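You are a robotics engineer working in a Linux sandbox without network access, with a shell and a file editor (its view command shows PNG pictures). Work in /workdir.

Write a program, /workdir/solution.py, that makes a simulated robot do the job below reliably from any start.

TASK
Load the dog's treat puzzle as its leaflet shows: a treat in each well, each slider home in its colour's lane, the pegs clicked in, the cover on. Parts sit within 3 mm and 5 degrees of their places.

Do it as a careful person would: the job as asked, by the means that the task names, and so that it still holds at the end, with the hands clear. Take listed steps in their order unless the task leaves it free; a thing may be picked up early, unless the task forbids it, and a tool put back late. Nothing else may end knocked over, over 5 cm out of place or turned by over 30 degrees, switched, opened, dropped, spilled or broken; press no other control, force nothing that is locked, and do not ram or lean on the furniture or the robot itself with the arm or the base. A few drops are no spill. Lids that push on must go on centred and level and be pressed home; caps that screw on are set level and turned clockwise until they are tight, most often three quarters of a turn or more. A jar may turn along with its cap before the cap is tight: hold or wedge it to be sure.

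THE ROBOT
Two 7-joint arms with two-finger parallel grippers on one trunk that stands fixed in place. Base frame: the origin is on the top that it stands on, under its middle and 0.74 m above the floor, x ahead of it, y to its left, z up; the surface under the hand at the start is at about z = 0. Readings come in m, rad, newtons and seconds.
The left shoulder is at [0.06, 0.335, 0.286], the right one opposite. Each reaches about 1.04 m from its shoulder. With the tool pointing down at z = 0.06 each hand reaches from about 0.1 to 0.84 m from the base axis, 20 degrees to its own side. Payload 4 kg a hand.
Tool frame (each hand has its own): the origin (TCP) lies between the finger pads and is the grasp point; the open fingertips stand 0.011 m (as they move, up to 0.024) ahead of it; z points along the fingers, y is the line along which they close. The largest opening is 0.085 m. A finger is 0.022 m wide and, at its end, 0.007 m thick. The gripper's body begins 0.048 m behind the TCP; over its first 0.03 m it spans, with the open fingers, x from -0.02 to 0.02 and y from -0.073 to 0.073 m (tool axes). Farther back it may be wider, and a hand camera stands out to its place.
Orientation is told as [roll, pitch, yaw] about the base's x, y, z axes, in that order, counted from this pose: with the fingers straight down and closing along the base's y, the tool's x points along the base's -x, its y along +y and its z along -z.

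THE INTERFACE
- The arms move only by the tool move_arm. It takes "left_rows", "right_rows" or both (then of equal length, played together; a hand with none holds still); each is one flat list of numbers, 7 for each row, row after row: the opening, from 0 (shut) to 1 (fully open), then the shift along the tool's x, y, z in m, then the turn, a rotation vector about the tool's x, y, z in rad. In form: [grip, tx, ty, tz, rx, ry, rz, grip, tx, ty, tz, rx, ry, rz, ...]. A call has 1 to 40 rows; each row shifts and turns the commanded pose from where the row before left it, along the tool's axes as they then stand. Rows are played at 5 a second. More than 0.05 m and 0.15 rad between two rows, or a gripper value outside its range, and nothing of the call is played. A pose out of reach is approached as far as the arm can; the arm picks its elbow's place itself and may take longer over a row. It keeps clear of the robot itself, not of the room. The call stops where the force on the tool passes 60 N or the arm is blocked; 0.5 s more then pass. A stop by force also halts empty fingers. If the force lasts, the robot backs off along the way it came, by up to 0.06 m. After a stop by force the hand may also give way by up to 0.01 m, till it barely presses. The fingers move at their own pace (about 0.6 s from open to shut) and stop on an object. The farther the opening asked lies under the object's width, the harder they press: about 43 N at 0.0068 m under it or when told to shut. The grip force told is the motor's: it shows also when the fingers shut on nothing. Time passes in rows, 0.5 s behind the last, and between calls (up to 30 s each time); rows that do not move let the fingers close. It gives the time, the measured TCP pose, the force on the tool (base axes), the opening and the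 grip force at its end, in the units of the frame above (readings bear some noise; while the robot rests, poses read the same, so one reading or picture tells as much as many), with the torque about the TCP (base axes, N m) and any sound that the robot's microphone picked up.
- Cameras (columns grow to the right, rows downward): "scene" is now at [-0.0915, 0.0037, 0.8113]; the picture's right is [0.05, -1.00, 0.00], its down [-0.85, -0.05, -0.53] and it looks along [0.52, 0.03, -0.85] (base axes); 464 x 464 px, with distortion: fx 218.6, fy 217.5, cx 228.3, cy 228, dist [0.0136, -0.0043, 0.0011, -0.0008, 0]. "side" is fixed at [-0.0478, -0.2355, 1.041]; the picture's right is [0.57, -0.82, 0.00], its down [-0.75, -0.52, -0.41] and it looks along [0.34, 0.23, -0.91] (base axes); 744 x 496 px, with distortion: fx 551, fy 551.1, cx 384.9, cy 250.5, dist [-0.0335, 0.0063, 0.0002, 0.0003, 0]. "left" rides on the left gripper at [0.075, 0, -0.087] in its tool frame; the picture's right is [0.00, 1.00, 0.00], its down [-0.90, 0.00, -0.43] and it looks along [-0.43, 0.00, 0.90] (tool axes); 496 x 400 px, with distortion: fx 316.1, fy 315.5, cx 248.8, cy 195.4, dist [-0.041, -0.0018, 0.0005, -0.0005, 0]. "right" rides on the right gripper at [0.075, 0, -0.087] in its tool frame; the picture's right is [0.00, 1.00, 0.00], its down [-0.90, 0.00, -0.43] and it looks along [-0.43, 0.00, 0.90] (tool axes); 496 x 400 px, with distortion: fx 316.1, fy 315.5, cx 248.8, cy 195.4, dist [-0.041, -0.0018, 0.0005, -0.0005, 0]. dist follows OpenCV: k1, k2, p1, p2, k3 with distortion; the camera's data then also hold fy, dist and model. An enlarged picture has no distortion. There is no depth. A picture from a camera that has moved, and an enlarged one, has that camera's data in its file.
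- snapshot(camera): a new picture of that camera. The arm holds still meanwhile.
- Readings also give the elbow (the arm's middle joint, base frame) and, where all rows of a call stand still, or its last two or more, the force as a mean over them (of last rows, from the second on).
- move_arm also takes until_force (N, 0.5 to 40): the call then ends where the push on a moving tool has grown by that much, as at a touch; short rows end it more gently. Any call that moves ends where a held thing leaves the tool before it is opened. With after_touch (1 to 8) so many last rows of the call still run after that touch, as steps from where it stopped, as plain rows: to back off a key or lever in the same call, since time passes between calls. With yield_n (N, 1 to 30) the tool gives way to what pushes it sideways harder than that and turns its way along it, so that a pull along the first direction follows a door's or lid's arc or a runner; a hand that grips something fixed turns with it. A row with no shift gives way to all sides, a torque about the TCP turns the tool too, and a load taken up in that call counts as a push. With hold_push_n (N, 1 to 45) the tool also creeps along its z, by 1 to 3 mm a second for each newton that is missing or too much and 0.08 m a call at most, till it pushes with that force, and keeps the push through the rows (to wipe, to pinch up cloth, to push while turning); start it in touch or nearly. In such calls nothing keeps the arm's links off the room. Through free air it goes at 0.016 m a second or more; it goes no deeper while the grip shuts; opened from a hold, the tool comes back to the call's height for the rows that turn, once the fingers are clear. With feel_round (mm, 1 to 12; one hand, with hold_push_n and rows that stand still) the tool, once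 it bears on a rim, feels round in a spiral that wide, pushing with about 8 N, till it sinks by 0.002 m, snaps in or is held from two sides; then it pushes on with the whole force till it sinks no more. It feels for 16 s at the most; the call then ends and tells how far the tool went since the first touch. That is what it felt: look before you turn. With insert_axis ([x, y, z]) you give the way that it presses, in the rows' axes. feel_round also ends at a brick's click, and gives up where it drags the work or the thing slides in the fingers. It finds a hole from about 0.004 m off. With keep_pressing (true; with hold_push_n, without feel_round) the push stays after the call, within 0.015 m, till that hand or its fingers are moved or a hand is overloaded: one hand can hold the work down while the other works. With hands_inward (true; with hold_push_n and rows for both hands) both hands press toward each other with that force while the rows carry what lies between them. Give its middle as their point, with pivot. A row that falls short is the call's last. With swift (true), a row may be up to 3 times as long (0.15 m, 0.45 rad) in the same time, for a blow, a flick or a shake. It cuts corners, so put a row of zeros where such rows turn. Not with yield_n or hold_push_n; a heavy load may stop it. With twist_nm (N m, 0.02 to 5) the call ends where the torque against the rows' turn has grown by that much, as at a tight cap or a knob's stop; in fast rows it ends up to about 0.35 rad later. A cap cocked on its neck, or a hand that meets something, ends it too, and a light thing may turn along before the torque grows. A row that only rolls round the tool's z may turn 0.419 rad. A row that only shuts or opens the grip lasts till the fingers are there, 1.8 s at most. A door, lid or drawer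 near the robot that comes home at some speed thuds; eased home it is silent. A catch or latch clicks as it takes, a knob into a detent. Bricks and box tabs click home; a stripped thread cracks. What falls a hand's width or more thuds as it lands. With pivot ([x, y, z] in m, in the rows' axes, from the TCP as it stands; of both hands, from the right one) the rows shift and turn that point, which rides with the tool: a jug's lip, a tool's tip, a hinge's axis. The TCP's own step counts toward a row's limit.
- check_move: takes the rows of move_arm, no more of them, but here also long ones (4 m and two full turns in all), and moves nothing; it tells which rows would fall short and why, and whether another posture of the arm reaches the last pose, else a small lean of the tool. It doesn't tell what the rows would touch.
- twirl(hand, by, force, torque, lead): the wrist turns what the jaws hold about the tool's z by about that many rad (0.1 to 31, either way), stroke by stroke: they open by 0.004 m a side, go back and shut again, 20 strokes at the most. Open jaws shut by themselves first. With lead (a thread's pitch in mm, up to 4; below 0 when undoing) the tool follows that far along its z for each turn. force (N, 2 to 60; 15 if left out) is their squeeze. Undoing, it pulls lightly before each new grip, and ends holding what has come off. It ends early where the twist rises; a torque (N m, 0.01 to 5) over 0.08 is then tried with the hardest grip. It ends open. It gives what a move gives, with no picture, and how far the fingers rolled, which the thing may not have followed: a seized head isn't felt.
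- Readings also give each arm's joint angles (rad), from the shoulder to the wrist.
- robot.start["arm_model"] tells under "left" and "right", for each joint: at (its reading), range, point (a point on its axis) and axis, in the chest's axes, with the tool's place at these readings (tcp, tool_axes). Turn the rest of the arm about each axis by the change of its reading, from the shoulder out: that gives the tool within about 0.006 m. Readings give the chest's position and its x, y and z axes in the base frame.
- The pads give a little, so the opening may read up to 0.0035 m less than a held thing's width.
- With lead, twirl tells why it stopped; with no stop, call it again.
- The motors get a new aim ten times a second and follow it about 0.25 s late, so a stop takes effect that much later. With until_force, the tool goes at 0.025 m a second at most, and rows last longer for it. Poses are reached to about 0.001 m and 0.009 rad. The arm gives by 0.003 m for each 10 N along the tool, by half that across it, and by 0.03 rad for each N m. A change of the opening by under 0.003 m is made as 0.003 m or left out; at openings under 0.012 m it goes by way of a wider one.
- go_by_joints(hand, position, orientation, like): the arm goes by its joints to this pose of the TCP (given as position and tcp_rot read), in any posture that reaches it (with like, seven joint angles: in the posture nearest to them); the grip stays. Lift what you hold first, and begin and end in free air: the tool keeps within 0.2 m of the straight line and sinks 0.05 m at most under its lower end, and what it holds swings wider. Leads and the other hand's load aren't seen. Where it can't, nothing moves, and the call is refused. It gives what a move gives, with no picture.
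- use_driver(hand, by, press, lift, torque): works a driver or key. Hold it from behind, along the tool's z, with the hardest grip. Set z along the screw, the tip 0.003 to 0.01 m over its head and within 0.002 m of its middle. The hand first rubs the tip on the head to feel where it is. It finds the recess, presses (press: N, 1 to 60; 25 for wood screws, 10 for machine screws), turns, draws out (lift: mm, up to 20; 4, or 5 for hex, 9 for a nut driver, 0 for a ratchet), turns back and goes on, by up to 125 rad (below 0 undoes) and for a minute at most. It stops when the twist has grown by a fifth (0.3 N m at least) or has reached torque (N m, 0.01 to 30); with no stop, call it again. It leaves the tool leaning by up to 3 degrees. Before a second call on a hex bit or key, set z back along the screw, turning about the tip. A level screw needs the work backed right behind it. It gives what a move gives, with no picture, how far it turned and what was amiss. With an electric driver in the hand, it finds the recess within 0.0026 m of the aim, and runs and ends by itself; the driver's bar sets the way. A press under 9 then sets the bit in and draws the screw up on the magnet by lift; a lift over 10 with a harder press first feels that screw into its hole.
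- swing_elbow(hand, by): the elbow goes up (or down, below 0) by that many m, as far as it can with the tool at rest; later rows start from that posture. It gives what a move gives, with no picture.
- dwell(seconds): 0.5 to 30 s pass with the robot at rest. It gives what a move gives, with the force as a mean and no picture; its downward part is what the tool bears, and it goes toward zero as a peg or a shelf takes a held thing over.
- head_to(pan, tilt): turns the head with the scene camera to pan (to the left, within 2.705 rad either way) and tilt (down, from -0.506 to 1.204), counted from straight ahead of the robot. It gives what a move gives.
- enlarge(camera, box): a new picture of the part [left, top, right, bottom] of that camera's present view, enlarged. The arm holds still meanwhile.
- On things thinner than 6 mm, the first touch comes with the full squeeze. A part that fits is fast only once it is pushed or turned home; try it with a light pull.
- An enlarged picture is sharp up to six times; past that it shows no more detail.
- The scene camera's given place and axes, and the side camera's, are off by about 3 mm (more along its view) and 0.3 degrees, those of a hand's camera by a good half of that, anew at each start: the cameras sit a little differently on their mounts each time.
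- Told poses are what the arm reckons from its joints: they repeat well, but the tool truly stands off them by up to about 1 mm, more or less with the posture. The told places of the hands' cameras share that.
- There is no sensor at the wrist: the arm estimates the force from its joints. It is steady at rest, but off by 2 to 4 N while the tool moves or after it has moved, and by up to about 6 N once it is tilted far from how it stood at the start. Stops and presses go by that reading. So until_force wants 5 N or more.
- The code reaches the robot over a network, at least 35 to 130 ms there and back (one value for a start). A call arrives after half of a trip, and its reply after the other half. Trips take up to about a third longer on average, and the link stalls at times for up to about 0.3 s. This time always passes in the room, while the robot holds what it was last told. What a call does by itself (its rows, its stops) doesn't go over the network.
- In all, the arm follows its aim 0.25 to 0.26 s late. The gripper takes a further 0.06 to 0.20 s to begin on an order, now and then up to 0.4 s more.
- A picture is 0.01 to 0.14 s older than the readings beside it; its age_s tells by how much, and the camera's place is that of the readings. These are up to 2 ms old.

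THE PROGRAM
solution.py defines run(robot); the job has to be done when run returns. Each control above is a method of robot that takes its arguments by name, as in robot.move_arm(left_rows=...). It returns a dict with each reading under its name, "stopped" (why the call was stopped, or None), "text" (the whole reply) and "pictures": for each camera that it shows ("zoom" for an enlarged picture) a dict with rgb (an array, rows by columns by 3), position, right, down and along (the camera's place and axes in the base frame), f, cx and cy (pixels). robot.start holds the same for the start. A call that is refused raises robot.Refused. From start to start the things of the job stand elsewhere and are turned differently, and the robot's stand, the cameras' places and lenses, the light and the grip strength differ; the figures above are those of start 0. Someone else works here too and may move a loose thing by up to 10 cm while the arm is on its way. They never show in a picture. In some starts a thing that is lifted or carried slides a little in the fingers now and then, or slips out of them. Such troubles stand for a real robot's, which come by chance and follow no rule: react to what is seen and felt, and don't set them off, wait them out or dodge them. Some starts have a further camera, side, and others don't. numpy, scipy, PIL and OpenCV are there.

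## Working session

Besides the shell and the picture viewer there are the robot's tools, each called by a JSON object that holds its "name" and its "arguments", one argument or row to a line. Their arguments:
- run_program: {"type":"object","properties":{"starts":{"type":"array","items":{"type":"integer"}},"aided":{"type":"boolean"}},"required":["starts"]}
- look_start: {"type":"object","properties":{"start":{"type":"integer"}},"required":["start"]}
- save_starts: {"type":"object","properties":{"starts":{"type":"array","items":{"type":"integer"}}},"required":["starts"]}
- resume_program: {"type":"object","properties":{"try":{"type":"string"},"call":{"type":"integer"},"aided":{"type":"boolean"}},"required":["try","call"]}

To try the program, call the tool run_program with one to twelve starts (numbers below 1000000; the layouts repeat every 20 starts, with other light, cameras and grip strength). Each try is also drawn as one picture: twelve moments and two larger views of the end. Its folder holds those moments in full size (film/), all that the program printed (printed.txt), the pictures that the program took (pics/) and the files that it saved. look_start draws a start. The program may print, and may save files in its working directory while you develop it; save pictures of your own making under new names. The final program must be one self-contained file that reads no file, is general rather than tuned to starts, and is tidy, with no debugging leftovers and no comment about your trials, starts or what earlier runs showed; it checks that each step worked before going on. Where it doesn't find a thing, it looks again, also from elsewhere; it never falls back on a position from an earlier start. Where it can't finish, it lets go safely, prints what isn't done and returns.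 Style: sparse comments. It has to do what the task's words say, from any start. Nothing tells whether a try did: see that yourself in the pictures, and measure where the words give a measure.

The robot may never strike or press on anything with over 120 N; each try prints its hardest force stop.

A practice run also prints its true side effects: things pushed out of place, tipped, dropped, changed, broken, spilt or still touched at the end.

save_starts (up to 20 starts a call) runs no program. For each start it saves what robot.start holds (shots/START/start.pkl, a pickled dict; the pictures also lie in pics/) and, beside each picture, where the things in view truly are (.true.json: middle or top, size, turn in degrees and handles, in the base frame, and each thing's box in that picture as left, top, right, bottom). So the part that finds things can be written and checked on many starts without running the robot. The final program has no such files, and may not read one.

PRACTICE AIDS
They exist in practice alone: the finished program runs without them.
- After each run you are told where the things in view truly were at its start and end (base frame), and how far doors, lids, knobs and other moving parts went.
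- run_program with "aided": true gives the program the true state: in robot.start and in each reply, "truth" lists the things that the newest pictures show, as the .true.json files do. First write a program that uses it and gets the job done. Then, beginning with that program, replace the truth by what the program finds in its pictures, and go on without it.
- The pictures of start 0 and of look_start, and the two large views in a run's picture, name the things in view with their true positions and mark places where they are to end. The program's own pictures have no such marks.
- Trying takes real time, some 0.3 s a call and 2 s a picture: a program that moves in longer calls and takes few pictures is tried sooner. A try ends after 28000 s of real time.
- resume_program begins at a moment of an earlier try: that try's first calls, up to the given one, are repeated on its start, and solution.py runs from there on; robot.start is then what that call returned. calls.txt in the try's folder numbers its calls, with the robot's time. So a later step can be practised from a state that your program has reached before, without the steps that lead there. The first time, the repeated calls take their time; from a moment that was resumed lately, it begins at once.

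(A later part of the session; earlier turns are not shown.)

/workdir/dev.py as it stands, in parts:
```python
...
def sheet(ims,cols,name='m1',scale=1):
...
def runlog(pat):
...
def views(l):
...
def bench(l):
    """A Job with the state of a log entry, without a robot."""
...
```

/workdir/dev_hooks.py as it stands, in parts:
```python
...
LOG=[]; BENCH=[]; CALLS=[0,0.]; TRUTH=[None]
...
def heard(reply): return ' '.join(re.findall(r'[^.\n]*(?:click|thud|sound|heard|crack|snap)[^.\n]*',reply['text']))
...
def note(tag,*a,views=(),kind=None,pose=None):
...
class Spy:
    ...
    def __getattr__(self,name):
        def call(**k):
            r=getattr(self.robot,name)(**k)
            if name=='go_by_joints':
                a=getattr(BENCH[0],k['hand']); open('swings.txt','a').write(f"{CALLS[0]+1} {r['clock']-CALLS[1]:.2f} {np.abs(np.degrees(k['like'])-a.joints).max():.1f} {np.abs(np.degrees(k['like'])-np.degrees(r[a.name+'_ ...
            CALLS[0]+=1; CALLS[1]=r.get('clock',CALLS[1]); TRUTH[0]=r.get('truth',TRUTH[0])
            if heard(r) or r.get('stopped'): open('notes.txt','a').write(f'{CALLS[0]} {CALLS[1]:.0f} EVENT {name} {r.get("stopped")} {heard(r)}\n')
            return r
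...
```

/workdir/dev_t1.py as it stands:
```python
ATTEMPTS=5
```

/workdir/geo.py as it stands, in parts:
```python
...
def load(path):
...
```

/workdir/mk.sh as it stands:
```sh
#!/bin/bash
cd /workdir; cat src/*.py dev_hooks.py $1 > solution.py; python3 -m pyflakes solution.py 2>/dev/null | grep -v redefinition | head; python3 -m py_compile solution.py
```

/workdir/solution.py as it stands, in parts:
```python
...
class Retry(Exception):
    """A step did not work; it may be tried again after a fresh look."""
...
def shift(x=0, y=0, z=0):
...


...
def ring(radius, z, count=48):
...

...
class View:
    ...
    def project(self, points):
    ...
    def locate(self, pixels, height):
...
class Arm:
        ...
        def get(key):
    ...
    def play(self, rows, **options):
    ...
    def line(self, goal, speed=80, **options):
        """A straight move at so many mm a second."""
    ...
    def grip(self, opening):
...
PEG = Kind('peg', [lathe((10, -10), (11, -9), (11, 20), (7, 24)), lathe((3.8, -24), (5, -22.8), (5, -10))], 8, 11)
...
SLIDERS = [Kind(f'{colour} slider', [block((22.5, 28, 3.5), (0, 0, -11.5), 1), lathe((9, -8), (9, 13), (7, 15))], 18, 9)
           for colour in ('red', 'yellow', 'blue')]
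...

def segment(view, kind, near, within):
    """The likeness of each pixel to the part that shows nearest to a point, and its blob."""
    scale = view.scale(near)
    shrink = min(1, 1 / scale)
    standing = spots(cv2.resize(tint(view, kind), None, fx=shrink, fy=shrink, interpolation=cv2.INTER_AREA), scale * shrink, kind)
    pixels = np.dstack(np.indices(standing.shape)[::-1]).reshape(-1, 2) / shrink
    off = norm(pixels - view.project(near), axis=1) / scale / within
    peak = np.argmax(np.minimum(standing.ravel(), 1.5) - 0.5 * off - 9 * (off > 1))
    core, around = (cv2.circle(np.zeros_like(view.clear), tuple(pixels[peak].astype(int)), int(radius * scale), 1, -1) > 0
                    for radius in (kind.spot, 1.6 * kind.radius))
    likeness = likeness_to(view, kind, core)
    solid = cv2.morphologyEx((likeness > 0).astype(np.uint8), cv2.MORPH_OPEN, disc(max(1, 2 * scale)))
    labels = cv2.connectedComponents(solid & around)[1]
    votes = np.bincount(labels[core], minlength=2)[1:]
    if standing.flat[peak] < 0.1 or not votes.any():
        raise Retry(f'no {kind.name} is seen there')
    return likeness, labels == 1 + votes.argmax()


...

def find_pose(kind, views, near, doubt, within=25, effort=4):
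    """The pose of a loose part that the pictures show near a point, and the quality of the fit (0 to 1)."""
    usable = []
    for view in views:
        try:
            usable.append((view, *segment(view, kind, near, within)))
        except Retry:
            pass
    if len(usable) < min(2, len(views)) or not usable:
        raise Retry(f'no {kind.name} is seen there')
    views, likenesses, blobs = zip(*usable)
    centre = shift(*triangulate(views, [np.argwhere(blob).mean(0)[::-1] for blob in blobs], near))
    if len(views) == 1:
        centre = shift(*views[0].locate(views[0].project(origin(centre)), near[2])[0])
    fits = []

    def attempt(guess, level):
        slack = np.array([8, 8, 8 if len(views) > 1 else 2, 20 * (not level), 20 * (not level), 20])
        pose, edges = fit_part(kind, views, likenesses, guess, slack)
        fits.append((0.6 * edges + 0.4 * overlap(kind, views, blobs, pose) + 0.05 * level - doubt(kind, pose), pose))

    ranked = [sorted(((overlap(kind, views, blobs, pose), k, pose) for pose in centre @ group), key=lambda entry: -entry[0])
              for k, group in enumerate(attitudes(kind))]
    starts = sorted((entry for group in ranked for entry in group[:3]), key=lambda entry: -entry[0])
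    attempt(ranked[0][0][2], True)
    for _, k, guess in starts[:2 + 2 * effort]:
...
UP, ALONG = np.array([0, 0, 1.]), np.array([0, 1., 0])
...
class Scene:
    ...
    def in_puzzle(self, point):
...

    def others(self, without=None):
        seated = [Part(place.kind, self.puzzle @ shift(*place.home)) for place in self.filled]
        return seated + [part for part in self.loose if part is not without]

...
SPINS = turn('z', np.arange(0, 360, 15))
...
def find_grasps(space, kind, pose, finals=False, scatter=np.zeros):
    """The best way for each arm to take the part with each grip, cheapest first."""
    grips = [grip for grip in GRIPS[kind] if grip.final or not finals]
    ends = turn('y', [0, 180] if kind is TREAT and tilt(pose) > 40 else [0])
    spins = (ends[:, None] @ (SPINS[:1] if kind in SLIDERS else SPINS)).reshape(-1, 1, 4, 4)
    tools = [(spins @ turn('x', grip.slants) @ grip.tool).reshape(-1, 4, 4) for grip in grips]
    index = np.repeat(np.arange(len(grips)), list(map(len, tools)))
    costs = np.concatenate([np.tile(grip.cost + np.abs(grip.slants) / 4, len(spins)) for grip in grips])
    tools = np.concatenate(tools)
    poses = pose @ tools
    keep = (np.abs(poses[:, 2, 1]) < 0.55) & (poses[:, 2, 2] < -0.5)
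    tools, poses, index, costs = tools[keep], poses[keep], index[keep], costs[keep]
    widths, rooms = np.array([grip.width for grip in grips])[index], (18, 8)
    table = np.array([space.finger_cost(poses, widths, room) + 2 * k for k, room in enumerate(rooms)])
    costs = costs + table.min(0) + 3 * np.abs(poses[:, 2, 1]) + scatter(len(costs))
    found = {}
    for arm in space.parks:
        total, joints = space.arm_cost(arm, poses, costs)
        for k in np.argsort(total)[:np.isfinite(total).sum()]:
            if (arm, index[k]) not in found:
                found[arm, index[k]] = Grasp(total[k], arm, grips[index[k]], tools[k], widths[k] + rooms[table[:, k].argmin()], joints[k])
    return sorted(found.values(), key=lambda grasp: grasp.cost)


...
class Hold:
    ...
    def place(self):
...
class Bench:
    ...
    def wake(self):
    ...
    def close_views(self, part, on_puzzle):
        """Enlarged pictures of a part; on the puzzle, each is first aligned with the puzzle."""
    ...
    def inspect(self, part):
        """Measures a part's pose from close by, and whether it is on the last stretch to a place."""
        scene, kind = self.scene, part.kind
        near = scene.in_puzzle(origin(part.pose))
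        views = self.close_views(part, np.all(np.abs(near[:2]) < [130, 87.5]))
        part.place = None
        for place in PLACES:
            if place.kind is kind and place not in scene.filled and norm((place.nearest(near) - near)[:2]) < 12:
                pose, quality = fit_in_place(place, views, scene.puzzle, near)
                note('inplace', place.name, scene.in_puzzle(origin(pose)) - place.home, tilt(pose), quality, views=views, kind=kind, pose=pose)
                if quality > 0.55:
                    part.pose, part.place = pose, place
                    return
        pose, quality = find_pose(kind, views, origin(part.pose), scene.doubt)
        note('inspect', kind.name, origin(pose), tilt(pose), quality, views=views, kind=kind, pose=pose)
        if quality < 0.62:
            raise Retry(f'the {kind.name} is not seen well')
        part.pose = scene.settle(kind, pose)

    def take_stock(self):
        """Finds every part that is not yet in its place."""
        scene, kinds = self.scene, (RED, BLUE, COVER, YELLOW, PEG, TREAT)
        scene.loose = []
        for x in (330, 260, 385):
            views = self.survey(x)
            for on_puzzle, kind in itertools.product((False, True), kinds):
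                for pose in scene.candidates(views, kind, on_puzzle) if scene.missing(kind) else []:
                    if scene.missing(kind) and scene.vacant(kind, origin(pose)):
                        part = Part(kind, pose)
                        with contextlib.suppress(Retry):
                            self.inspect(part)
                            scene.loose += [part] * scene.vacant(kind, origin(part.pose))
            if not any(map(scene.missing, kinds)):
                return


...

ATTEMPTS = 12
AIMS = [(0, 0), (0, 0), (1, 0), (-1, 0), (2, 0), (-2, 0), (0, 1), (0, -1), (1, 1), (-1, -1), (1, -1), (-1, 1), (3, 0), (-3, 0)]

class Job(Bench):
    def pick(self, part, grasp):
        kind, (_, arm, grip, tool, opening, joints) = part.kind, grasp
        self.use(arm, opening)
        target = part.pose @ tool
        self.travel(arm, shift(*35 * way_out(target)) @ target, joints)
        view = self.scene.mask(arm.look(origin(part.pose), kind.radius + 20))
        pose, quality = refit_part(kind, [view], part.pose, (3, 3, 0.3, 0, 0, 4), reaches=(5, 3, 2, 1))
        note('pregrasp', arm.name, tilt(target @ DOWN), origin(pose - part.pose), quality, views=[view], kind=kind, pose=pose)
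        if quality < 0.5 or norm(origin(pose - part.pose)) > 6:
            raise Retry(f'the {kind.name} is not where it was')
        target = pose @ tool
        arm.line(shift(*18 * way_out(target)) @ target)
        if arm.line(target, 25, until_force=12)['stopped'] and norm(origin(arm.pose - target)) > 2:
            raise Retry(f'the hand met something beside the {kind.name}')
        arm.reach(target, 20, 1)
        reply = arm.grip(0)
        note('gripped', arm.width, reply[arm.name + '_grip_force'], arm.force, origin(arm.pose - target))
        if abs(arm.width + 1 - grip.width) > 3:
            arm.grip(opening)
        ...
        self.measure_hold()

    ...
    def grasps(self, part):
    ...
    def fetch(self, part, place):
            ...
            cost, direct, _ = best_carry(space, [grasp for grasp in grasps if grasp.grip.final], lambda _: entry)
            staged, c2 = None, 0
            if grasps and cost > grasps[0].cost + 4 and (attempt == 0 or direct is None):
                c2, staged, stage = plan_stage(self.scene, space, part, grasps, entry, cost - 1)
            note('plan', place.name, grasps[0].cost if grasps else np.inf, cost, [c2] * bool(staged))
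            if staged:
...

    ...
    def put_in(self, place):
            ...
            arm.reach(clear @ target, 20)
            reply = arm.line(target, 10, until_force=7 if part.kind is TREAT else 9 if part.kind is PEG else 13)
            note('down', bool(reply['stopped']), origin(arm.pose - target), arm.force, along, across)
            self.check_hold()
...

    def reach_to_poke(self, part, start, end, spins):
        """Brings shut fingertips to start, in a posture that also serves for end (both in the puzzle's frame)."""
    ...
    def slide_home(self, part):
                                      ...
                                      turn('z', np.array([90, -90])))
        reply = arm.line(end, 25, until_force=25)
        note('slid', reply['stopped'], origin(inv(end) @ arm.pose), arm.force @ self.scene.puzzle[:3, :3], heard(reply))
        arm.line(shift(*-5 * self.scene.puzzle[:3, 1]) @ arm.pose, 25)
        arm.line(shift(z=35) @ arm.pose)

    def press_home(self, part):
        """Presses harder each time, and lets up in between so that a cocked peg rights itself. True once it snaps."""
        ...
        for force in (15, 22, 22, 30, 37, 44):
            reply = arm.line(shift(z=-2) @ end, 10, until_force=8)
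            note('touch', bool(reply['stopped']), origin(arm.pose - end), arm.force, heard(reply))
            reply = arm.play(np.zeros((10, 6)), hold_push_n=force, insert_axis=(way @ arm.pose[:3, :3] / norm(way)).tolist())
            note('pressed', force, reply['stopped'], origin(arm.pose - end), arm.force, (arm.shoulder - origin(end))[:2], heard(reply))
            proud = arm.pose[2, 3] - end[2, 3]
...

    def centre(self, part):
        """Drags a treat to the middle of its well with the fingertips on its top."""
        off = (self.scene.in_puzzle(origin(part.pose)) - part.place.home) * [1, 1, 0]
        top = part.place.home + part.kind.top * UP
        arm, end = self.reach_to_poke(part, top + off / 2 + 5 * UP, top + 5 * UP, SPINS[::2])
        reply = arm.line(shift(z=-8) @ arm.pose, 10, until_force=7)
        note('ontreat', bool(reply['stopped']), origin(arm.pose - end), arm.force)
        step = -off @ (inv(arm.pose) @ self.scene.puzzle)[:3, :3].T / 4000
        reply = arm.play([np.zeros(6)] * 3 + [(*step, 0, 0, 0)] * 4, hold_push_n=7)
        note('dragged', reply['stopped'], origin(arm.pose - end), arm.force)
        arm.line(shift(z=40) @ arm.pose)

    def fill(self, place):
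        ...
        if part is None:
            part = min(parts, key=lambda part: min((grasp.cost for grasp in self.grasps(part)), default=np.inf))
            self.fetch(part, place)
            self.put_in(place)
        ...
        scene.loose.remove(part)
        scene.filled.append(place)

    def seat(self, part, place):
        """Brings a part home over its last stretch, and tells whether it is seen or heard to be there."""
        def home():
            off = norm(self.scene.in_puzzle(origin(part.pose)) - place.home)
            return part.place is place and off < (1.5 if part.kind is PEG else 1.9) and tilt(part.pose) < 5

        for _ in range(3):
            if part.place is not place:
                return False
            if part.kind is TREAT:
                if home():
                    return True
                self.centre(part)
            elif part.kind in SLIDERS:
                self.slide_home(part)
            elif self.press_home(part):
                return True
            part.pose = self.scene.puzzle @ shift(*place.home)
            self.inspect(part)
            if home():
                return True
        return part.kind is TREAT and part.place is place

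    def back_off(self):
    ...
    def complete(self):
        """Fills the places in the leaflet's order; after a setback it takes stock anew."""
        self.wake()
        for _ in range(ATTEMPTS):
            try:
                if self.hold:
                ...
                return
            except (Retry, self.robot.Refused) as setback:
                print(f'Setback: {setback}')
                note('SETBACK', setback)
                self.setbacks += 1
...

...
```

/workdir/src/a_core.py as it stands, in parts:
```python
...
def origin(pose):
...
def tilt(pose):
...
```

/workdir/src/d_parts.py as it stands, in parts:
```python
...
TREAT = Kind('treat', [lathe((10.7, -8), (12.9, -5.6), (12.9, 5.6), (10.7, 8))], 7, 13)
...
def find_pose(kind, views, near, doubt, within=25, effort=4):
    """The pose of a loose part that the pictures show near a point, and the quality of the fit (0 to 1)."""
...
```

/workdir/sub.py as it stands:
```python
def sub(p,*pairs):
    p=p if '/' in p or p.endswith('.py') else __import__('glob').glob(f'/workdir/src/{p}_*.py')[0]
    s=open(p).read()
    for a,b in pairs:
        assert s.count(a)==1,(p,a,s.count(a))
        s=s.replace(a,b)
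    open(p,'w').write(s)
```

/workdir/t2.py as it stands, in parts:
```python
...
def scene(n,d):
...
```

```bash
cd /workdir && export OMP_NUM_THREADS=1 && grep -l "blocked" runs/01[4-8]*/notes.txt; grep -h "EVENT" runs/01[78]*/notes.txt | sed 's/^[0-9]* [0-9]* //; s/row [0-9]*//; s/; the commanded.*//' | sort | uniq -c; echo; grep -h "inplace a treat" runs/01[678]*/notes.txt | awk '{print $NF}' | sort -n | tr '\n' ' '; echo; grep -h "gripped" runs/01[78]*/notes.txt | tr -d '[]' | awk '{f=sqrt($6*$6+$7*$7+$8*$8); if (f>9) print}'; python3 - <<'E'
from dev import *
n=0
for d in ('018_start53','018_start57','018_start52','018_start51'):
  L=runlog(d)
  for l in [l for l in L if l['tag']=='inplace' and l['kind']=='treat' and float(l['line'].split()[-1])>0.6][:6]:
    J=bench(l)
    try: p,q=find_pose(TREAT,views(l),origin(l['pose'])+[0,0,15],J.scene.doubt); print(d,l['call'],l['line'][-5:],origin(p)-origin(l['pose']),round(float(tilt(p))),round(q,2))
    except Retry as e: print(e)
E
```

```text
runs/018_start50/notes.txt
      1 EVENT go_by_joints stopped (left hand): the arm was blocked (upper arm on something outside)
      2 EVENT go_by_joints stopped (left hand): the held thing left the tool
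      3 EVENT go_by_joints stopped (right hand): the held thing left the tool
     42 EVENT move_arm None heard: snap
     84 EVENT move_arm stopped in  (left hand): the force on the tool changed by as much as was asked
      1 EVENT move_arm stopped in  (left hand): the held thing left the tool
     53 EVENT move_arm stopped in  (right hand): the force on the tool changed by as much as was asked

0.25 0.25 0.26 0.26 0.26 0.26 0.27 0.27 0.27 0.29 0.29 0.31 0.31 0.32 0.33 0.93 0.99 1.05 1.09 1.11 1.15 1.15 1.16 1.18 1.18 1.18 1.19 1.19 1.19 1.20 1.20 1.21 1.21 1.21 1.22 1.22 1.22 1.22 1.23 1.23 1.23 1.23 1.24 1.24 1.24 1.25 1.25 1.25 1.25 1.25 1.25 1.25 1.27 1.27 1.27 1.28 1.28 1.28 1.28 1.28 1.29 1.30 1.30 1.30 1.30 1.31 1.31 1.31 1.31 1.33 1.33 1.34 1.34 1.34 1.34 1.34 1.35 1.36 1.36 1.36 1.37 1.37 1.38 1.38 1.38 1.38 1.40 1.41 1.41 1.41 1.41 1.42 1.43 1.43 1.44 1.44 1.46 1.47 1.51 1.52 1.54 1.55 1.56 1.57 1.58 1.58 1.59 1.69 
418 966 gripped 0.00 25.50  5.3 -1.1  8.8  1.49 -0.31  2.64
849 1775 gripped 21.60 39.90  -0.9 -11.   20.9  0.1  -2.81  2.28
018_start53 127  1.30 [ 2.96 -1.69  9.64] 0 0.72
018_start53 155  1.38 [-0.74 -2.67 10.32] 93 0.75
018_start53 181  1.25 [ 2.63 -1.34  7.74] 0 0.75
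018_start53 210  1.18 [-0.4  -1.29  4.75] 93 0.79
018_start53 224  1.21 [ 0.03 -3.23  6.78] 0 0.74
018_start57 126  1.30 [0.5  0.13 0.79] 0 0.8
018_start57 140  1.36 [ 0.02 -3.75  8.27] 0 0.72
018_start57 167  1.37 [-0.11  1.62  1.73] 0 0.78
018_start57 181  1.57 [ 0.67 -3.13  9.64] 0 0.73
018_start57 390  0.99 [ 0.35 -1.21  6.01] 43 0.77
018_start57 404  0.93 [-0.29 -2.06  8.21] 37 0.71
018_start52 168  1.38 [-2.7  -1.1   7.28] 0 0.72
018_start52 198  1.51 [-1.81  0.74  3.76] 0 0.74
018_start52 212  1.58 [-2.47 -0.99  4.72] 0 0.78
018_start52 226  1.55 [-2.2  -1.31  5.15] 0 0.7
018_start52 240  1.44 [-2.55 -1.47  5.42] 0 0.7
018_start52 268  1.29 [-2.47  0.38  7.79] 0 0.71
018_start51 255  1.24 [-0.58 -0.71 10.94] 0 0.71
018_start51 283  1.46 [-0.1   0.06  4.53] 93 0.73
018_start51 412  1.58 [ 0.32 -0.76 10.35] 0 0.76
018_start51 539  1.54 [ 0.29 -0.13  5.34] 89 0.73
```

```bash
cd /workdir && export OMP_NUM_THREADS=1 && python3 t10.py 018_start51 "the peg" peg; python3 - <<'E'
from dev import *
for d in sorted(glob.glob('runs/01[78]*')):
    L=pickle.load(open(d+'/log.pkl','rb')); T=[l['truth'] for l in L if l['truth']][-1]
    print(d[5:],[(t['name'].split()[-1][:3],t['tilt'],round(t['centre'][2]*1000),[round(z*1000) for z in t['foot_top_z']]) for t in T if t['name'].split()[-1] in('peg','cover') or (t['tilt'] and t['name'].split()[-1] in ('slider','treat'))])
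E
```

```text
== runs/018_start51
681 down False [-0.07 -0.21  1.76] [-3.7  1.1  8.2] 0 0  | truth before [ 1.  0. 30.] tilt 0
690 inplace red slider [ 0.63 -0.05  8.76] 1.27 0.86  | truth before [1. 0. 8.] tilt 2
696 touch True [-0.28 -0.2   4.02] [-0.6 -1.3  2.5]   | truth before [1. 0. 8.] tilt 2
697 pressed 15 None [-0.18 -0.4   0.52] [ 0.8 -2.5 11.4] [-89.98 274.9 ] heard: snap 
746 down True [-0.18  0.05  2.39] [ 2.4 -1.3  3.5] 0 0  | truth before [-0. -0. 29.] tilt 0
755 inplace yellow slider [0.21 0.24 8.76] 0.85 0.88  | truth before [-0.  1.  9.] tilt 1
760 touch True [ 0.27 -0.52  5.62] [ 1.4 -2.2  2.4]   | truth before [-0.  1.  9.] tilt 1
761 pressed 15 None [-0.13 -0.42  4.62] [ 1.2 -1.1 14.7] [-151.63  268.28]  
763 touch True [-0.23  0.88  4.62] [ 0.7 -2.7  1.4]   | truth before [-0.  1.  9.] tilt 1
764 pressed 22 None [-0.43  0.78 -0.38] [ 1.1  2.5 21.2] [-151.63  268.28] heard: snap 
807 down True [0.37 0.88 6.7 ] [-1.6  1.3  0.7] 0 0  | truth before [ 0.  0. 30.] tilt 0
811 down False [ 0.04 -0.07  2.17] [-1.8  0.6  9.3] 0 0  | truth before [ 0.  0. 30.] tilt 0
820 inplace blue slider [-0.03  0.03  8.82] 0.85 0.92  | truth before [0. 0. 9.] tilt 1
825 touch True [ 0.12 -0.56  5.22] [ 2.6 -2.7  2.4]   | truth before [0. 0. 9.] tilt 1
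826 pressed 15 None [ 0.22 -0.96  4.72] [ 0.9 -1.7 15. ] [-212.88  262.14]  
828 touch True [-0.48  0.84  4.82] [ 1.5 -1.4  1.7]   | truth before [0. 0. 9.] tilt 1
829 pressed 22 None [-1.68  1.64 -0.18] [-0.4 -0.9 21.4] [-212.88  262.14] heard: snap 
017_start45 [('cov', 0, 51, [26, 75]), ('peg', 0, 36, [12, 60]), ('peg', 1, 36, [12, 60]), ('peg', 0, 36, [12, 60])]
017_start46 [('cov', 0, 51, [26, 75]), ('peg', 0, 36, [12, 60]), ('peg', 0, 36, [12, 60]), ('peg', 0, 36, [12, 60])]
017_start48 [('cov', 0, 51, [26, 75]), ('peg', 0, 36, [12, 60]), ('peg', 1, 36, [12, 60]), ('peg', 1, 36, [12, 60])]
017_start49 [('cov', 0, 51, [26, 75]), ('peg', 0, 36, [12, 60]), ('peg', 0, 36, [12, 60]), ('peg', 0, 36, [12, 60])]
018_start50 [('cov', 0, 51, [26, 75]), ('peg', 0, 36, [12, 60]), ('peg', 0, 36, [12, 60]), ('peg', 0, 36, [12, 60])]
018_start51 [('tre', 180, 15, [7, 23]), ('tre', 180, 15, [7, 23]), ('cov', 0, 51, [26, 75]), ('peg', 1, 37, [12, 61]), ('peg', 0, 36, [12, 60]), ('peg', 0, 36, [12, 60])]
018_start52 [('cov', 0, 51, [26, 75]), ('peg', 1, 36, [12, 60]), ('peg', 2, 36, [12, 61]), ('peg', 1, 36, [12, 61])]
018_start53 [('cov', 0, 51, [26, 75]), ('peg', 0, 36, [12, 60]), ('peg', 0, 36, [12, 60]), ('peg', 0, 36, [12, 60])]
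018_start54 [('cov', 0, 51, [26, 75]), ('peg', 0, 36, [12, 60]), ('peg', 0, 36, [12, 60]), ('peg', 0, 36, [12, 60])]
018_start55 [('cov', 0, 51, [26, 75]), ('peg', 0, 36, [12, 60]), ('peg', 0, 36, [12, 60]), ('peg', 1, 36, [12, 60])]
018_start56 [('cov', 0, 51, [26, 75]), ('peg', 0, 36, [12, 60]), ('peg', 0, 36, [12, 60]), ('peg', 0, 36, [12, 60])]
018_start57 [('tre', 180, 15, [7, 23]), ('cov', 0, 51, [26, 75]), ('peg', 0, 36, [12, 60]), ('peg', 0, 36, [12, 60]), ('peg', 0, 36, [12, 60])]
018_start58 [('tre', 180, 15, [7, 23]), ('cov', 0, 51, [26, 75]), ('peg', 0, 36, [12, 60]), ('peg', 1, 36, [12, 60]), ('peg', 0, 36, [12, 60])]
018_start59 [('cov', 0, 51, [26, 75]), ('peg', 0, 36, [12, 60]), ('peg', 1, 36, [12, 60]), ('peg', 0, 36, [12, 60])]
```

```bash
cd /workdir && export OMP_NUM_THREADS=1; python3 - <<'E'
from dev import *
import json,collections
C=collections.Counter()
for n in range(20):
    T={}
    for f in glob.glob(f'shots/{n}/pics/*.true.json'):
        d=json.load(open(f))
        for t in (d if isinstance(d,list) else d['things']): T[t['name'],tuple(t['centre'])]=t
    for t in T.values():
        if 'dog' in t['name']: C[t['tilt']]+=1
print(sorted(C.items())); print([t for t in T.values() if 'dog' in t['name']][0])
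ims=[];
for want in (180,0):
  k=0
  for d in ('018_start51','018_start57','018_start58'):
    L=runlog(d)
    for l in L:
        if l['tag'] in('pregrasp',) and l['kind']=='treat':
            c=min([t for t in l['truth'] if 'dog' in t['name']],key=lambda t:norm(1000*np.array(t['centre'])-origin(l['pose'])))
            if c['tilt']==want and norm(1000*np.array(c['centre'])-origin(l['pose']))<5 and k<4:
                k+=1; print(d,l['call'],want); ims.append(np.clip(np.asarray(l['raw'][0][0]['rgb'])*1.3,0,255))
  ims+=[ims[-1]*0]*(4-k)
sheet(ims,4,scale=0.7)
E
```

```text
[(0, 64), (20, 3), (31, 1), (33, 1), (34, 1), (36, 1), (38, 1), (42, 1), (46, 2), (90, 5)]
{'name': 'round dog treat', 'centre': [0.249, 0.363, 0.018], 'size': [0.026, 0.026, 0.016], 'yaw': -67.0, 'tilt': 0, 'foot_top_z': [0.01, 0.026]}
018_start51 390 180
018_start51 515 180
018_start58 261 180
018_start51 232 0
018_start51 258 0
018_start57 104 0
018_start57 145 0
```

View /workdir/pics/m1.png

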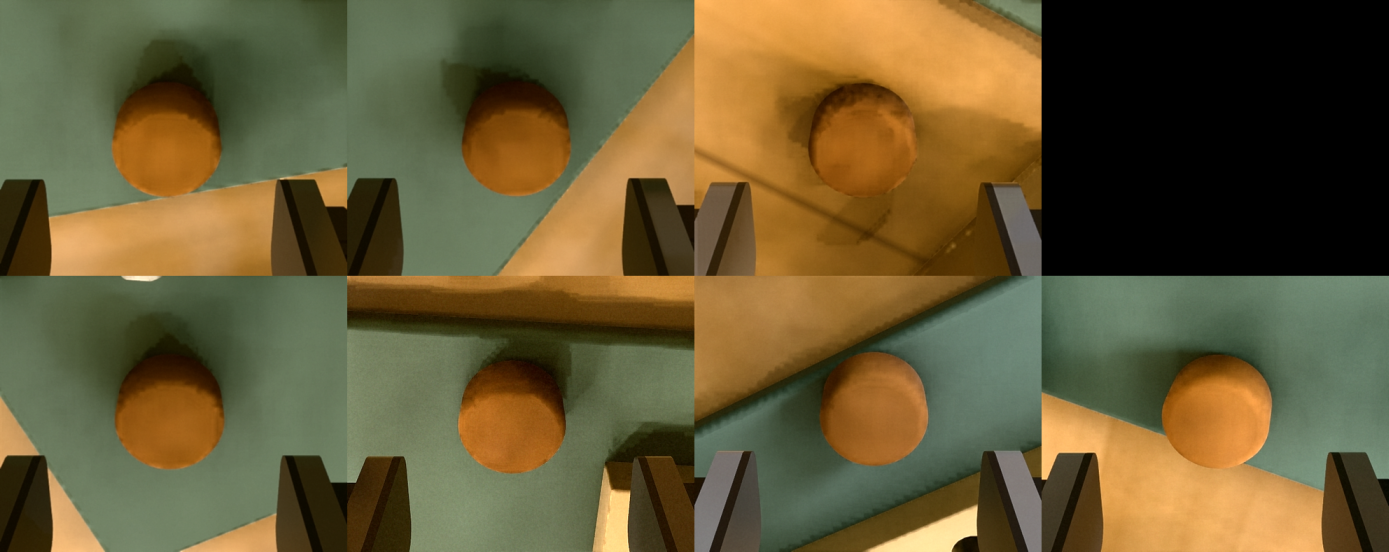

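```bash
cd /workdir && export OMP_NUM_THREADS=1 && cp -r src src_ctx4 && python3 - <<'E'
from sub import sub
sub('g',("kind is TREAT and tilt(pose) > 40","kind is TREAT and tilt(pose) > 55"))
sub('d',("""    if len(views) == 1:
        centre = shift(*views[0].locate(views[0].project(origin(centre)), near[2])[0])
    fits = []
""","""    if len(views) == 1:
        centre = shift(*views[0].locate(views[0].project(origin(centre)), near[2])[0])
    if norm(origin(centre) - near) > 60:
        raise Retry(f'the pictures do not agree on the {kind.name}')
    fits = []
"""),("def find_pose(kind, views, near, doubt, within=25, effort=4):","def find_pose(kind, views, near, doubt, effort=4):"),
("segment(view, kind, near, within)))","segment(view, kind, near)))"),
("def segment(view, kind, near, within):","def segment(view, kind, near, within=25):"))
sub('f',("""    def others(self, without=None):""","""    def on_puzzle(self, part):
        return np.all(np.abs(self.in_puzzle(origin(part.pose))[:2]) < [130, 87.5])

    def others(self, without=None):"""))
sub('h',("""        near = scene.in_puzzle(origin(part.pose))
        views = self.close_views(part, np.all(np.abs(near[:2]) < [130, 87.5]))
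""","""        near, on_puzzle = scene.in_puzzle(origin(part.pose)), scene.on_puzzle(part)
        views = self.close_views(part, on_puzzle)
"""),("""                    part.pose, part.place = pose, place
                    return
""","""                    part.pose, part.place = pose, place
                    return
                if kind is TREAT:
                    raise Retry('the well is empty')
"""),("        if quality < 0.62:","        if quality < (0.62 if on_puzzle else 0.5):"))
sub('i',("ATTEMPTS = 12\n","SETBACKS_IN_A_ROW = 8\n"),
("""        reply = arm.grip(0)
        note('gripped', arm.width, reply[arm.name + '_grip_force'], arm.force,""","""        arm.grip(0)
        note('gripped', arm.width, 0, arm.force,"""),
("            staged, c2 = None, 0\n","            staged = None\n"),
("c2, staged, stage =","_, staged, stage ="),
("cost, [c2] * bool(staged))","cost, bool(staged))"),
("""            reply = arm.line(target, 10, until_force=7 if part.kind is TREAT else 9 if part.kind is PEG else 13)
            note('down', bool(reply['stopped']), origin""","""            arm.line(target, 10, until_force={TREAT: 7, PEG: 9}.get(part.kind, 13))
            note('down', bool(LAST[0]['stopped']), origin"""),
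("""        reply = arm.line(end, 25, until_force=25)
        note('slid', reply['stopped'], origin(inv(end) @ arm.pose), arm.force @ self.scene.puzzle[:3, :3], heard(reply))
""","""        arm.line(end, 25, until_force=25)
        note('slid', LAST[0]['stopped'], origin(inv(end) @ arm.pose), arm.force @ self.scene.puzzle[:3, :3])
"""),
("""            reply = arm.line(shift(z=-2) @ end, 10, until_force=8)
            note('touch', bool(reply['stopped']), origin(arm.pose - end), arm.force, heard(reply))
            reply = arm.play(""","""            arm.line(shift(z=-2) @ end, 10, until_force=8)
            note('touch', bool(LAST[0]['stopped']), origin(arm.pose - end), arm.force, heard(LAST[0]))
            arm.play("""),
("note('pressed', force, reply['stopped'], origin(arm.pose - end), arm.force, (arm.shoulder - origin(end))[:2], heard(reply))",
 "note('pressed', force, LAST[0]['stopped'], origin(arm.pose - end), arm.force, heard(LAST[0]))"),
('''        """Drags a treat to the middle of its well with the fingertips on its top."""
        off = (self.scene.in_puzzle(origin(part.pose)) - part.place.home) * [1, 1, 0]
        top = part.place.home + part.kind.top * UP
        arm, end = self.reach_to_poke(part, top + off / 2 + 5 * UP, top + 5 * UP, SPINS[::2])
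        reply = arm.line(shift(z=-8) @ arm.pose, 10, until_force=7)
        note('ontreat', bool(reply['stopped']), origin(arm.pose - end), arm.force)
        step = -off @ (inv(arm.pose) @ self.scene.puzzle)[:3, :3].T / 4000
        reply = arm.play([np.zeros(6)] * 3 + [(*step, 0, 0, 0)] * 4, hold_push_n=7)
        note('dragged', reply['stopped'], origin(arm.pose - end), arm.force)
        arm.line(shift(z=40) @ arm.pose)
''','''        """Feels for the treat's top, and drags it to the middle of its well or off its rim. True if it lies flat."""
        off = (self.scene.in_puzzle(origin(part.pose)) - part.place.home) * [1, 1, 0]
        top = part.place.home + part.kind.top * UP
        arm, end = self.reach_to_poke(part, top + off / 2 + 14 * UP, top + off / 2, SPINS[::2])
        arm.line(shift(z=-2) @ end, 10, until_force=7)
        note('ontreat', bool(LAST[0]['stopped']), origin(arm.pose - end), arm.force)
        if arm.pose[2, 3] > end[2, 3] + 2.5:
            off += self.random.choice(ring(3, 0))
        if norm(off) > 1.5:
            step = -off @ (inv(arm.pose) @ self.scene.puzzle)[:3, :3].T / 4000
            arm.play([np.zeros(6)] * 3 + [(*step, 0, 0, 0)] * 4, hold_push_n=7)
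            note('dragged', LAST[0]['stopped'], origin(arm.pose - end), arm.force)
        flat = arm.pose[2, 3] < end[2, 3] + 2.5
        arm.line(shift(z=40) @ arm.pose)
        return flat
'''),
("""            part = min(parts, key=lambda part: min((grasp.cost for grasp in self.grasps(part)), default=np.inf))
""","""            parts = list(filter(scene.on_puzzle, parts)) or parts
            part = min(parts, key=lambda part: min((grasp.cost for grasp in self.grasps(part)), default=np.inf))
"""),
("""        scene.filled.append(place)
""","""        scene.filled.append(place)
        self.setbacks = 0
"""),
('''        def home():
            off = norm(self.scene.in_puzzle(origin(part.pose)) - place.home)
            return part.place is place and off < (1.5 if part.kind is PEG else 1.9) and tilt(part.pose) < 5

        for _ in range(3):
            if part.place is not place:
                return False
            if part.kind is TREAT:
                if home():
                    return True
                self.centre(part)
            elif part.kind in SLIDERS:
                self.slide_home(part)
            elif self.press_home(part):
                return True
            part.pose = self.scene.puzzle @ shift(*place.home)
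            self.inspect(part)
            if home():
                return True
        return part.kind is TREAT and part.place is place
''','''        flat = True
        for within in {TREAT: (1.9, 1.9, 3), PEG: (1.5, 1.5, 1.5)}.get(part.kind, (1.9, 1.9, 2.5)):
            if part.place is not place:
                return False
            if part.kind is TREAT:
                flat = self.centre(part)
            elif part.kind in SLIDERS:
                self.slide_home(part)
            elif self.press_home(part):
                return True
            part.pose = self.scene.puzzle @ shift(*place.home)
            self.inspect(part)
            off = norm(self.scene.in_puzzle(origin(part.pose)) - place.home)
            if part.place is place and flat and off < within and tilt(part.pose) < 5:
                return True
        return False
'''),
("""        self.wake()
        for _ in range(ATTEMPTS):
            try:""","""        with contextlib.suppress(Retry):
            self.wake()
        while self.setbacks < SETBACKS_IN_A_ROW:
            try:"""),
("            except (Retry, self.robot.Refused) as setback:","            except Exception as setback:"),
("note('SETBACK', setback)","note('SETBACK', setback, '' if isinstance(setback, Retry) else 'CRASH ' + traceback.format_exc())"),
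)
sub('dev_hooks.py',("LOG=[];","LAST=[None]; LOG=[];"),("            CALLS[0]+=1;","            LAST[0]=r; CALLS[0]+=1;"))
open('dev_t1.py','w').write('SETBACKS_IN_A_ROW=4\n')
open('mkfinal.sh','w').write('''#!/bin/bash
cd /workdir; cat src/*.py | grep -v '^ *note(' > solution.py; python3 -m pyflakes solution.py; python3 -m py_compile solution.py; grep -n "LAST\\|heard(\\|traceback" solution.py; wc solution.py
''')
E
chmod +x mkfinal.sh; ./mkfinal.sh; ./mk.sh dev_t1.py
```

```text
 1629  9852 81751 solution.py
python3.13: No module named pyflakes
```

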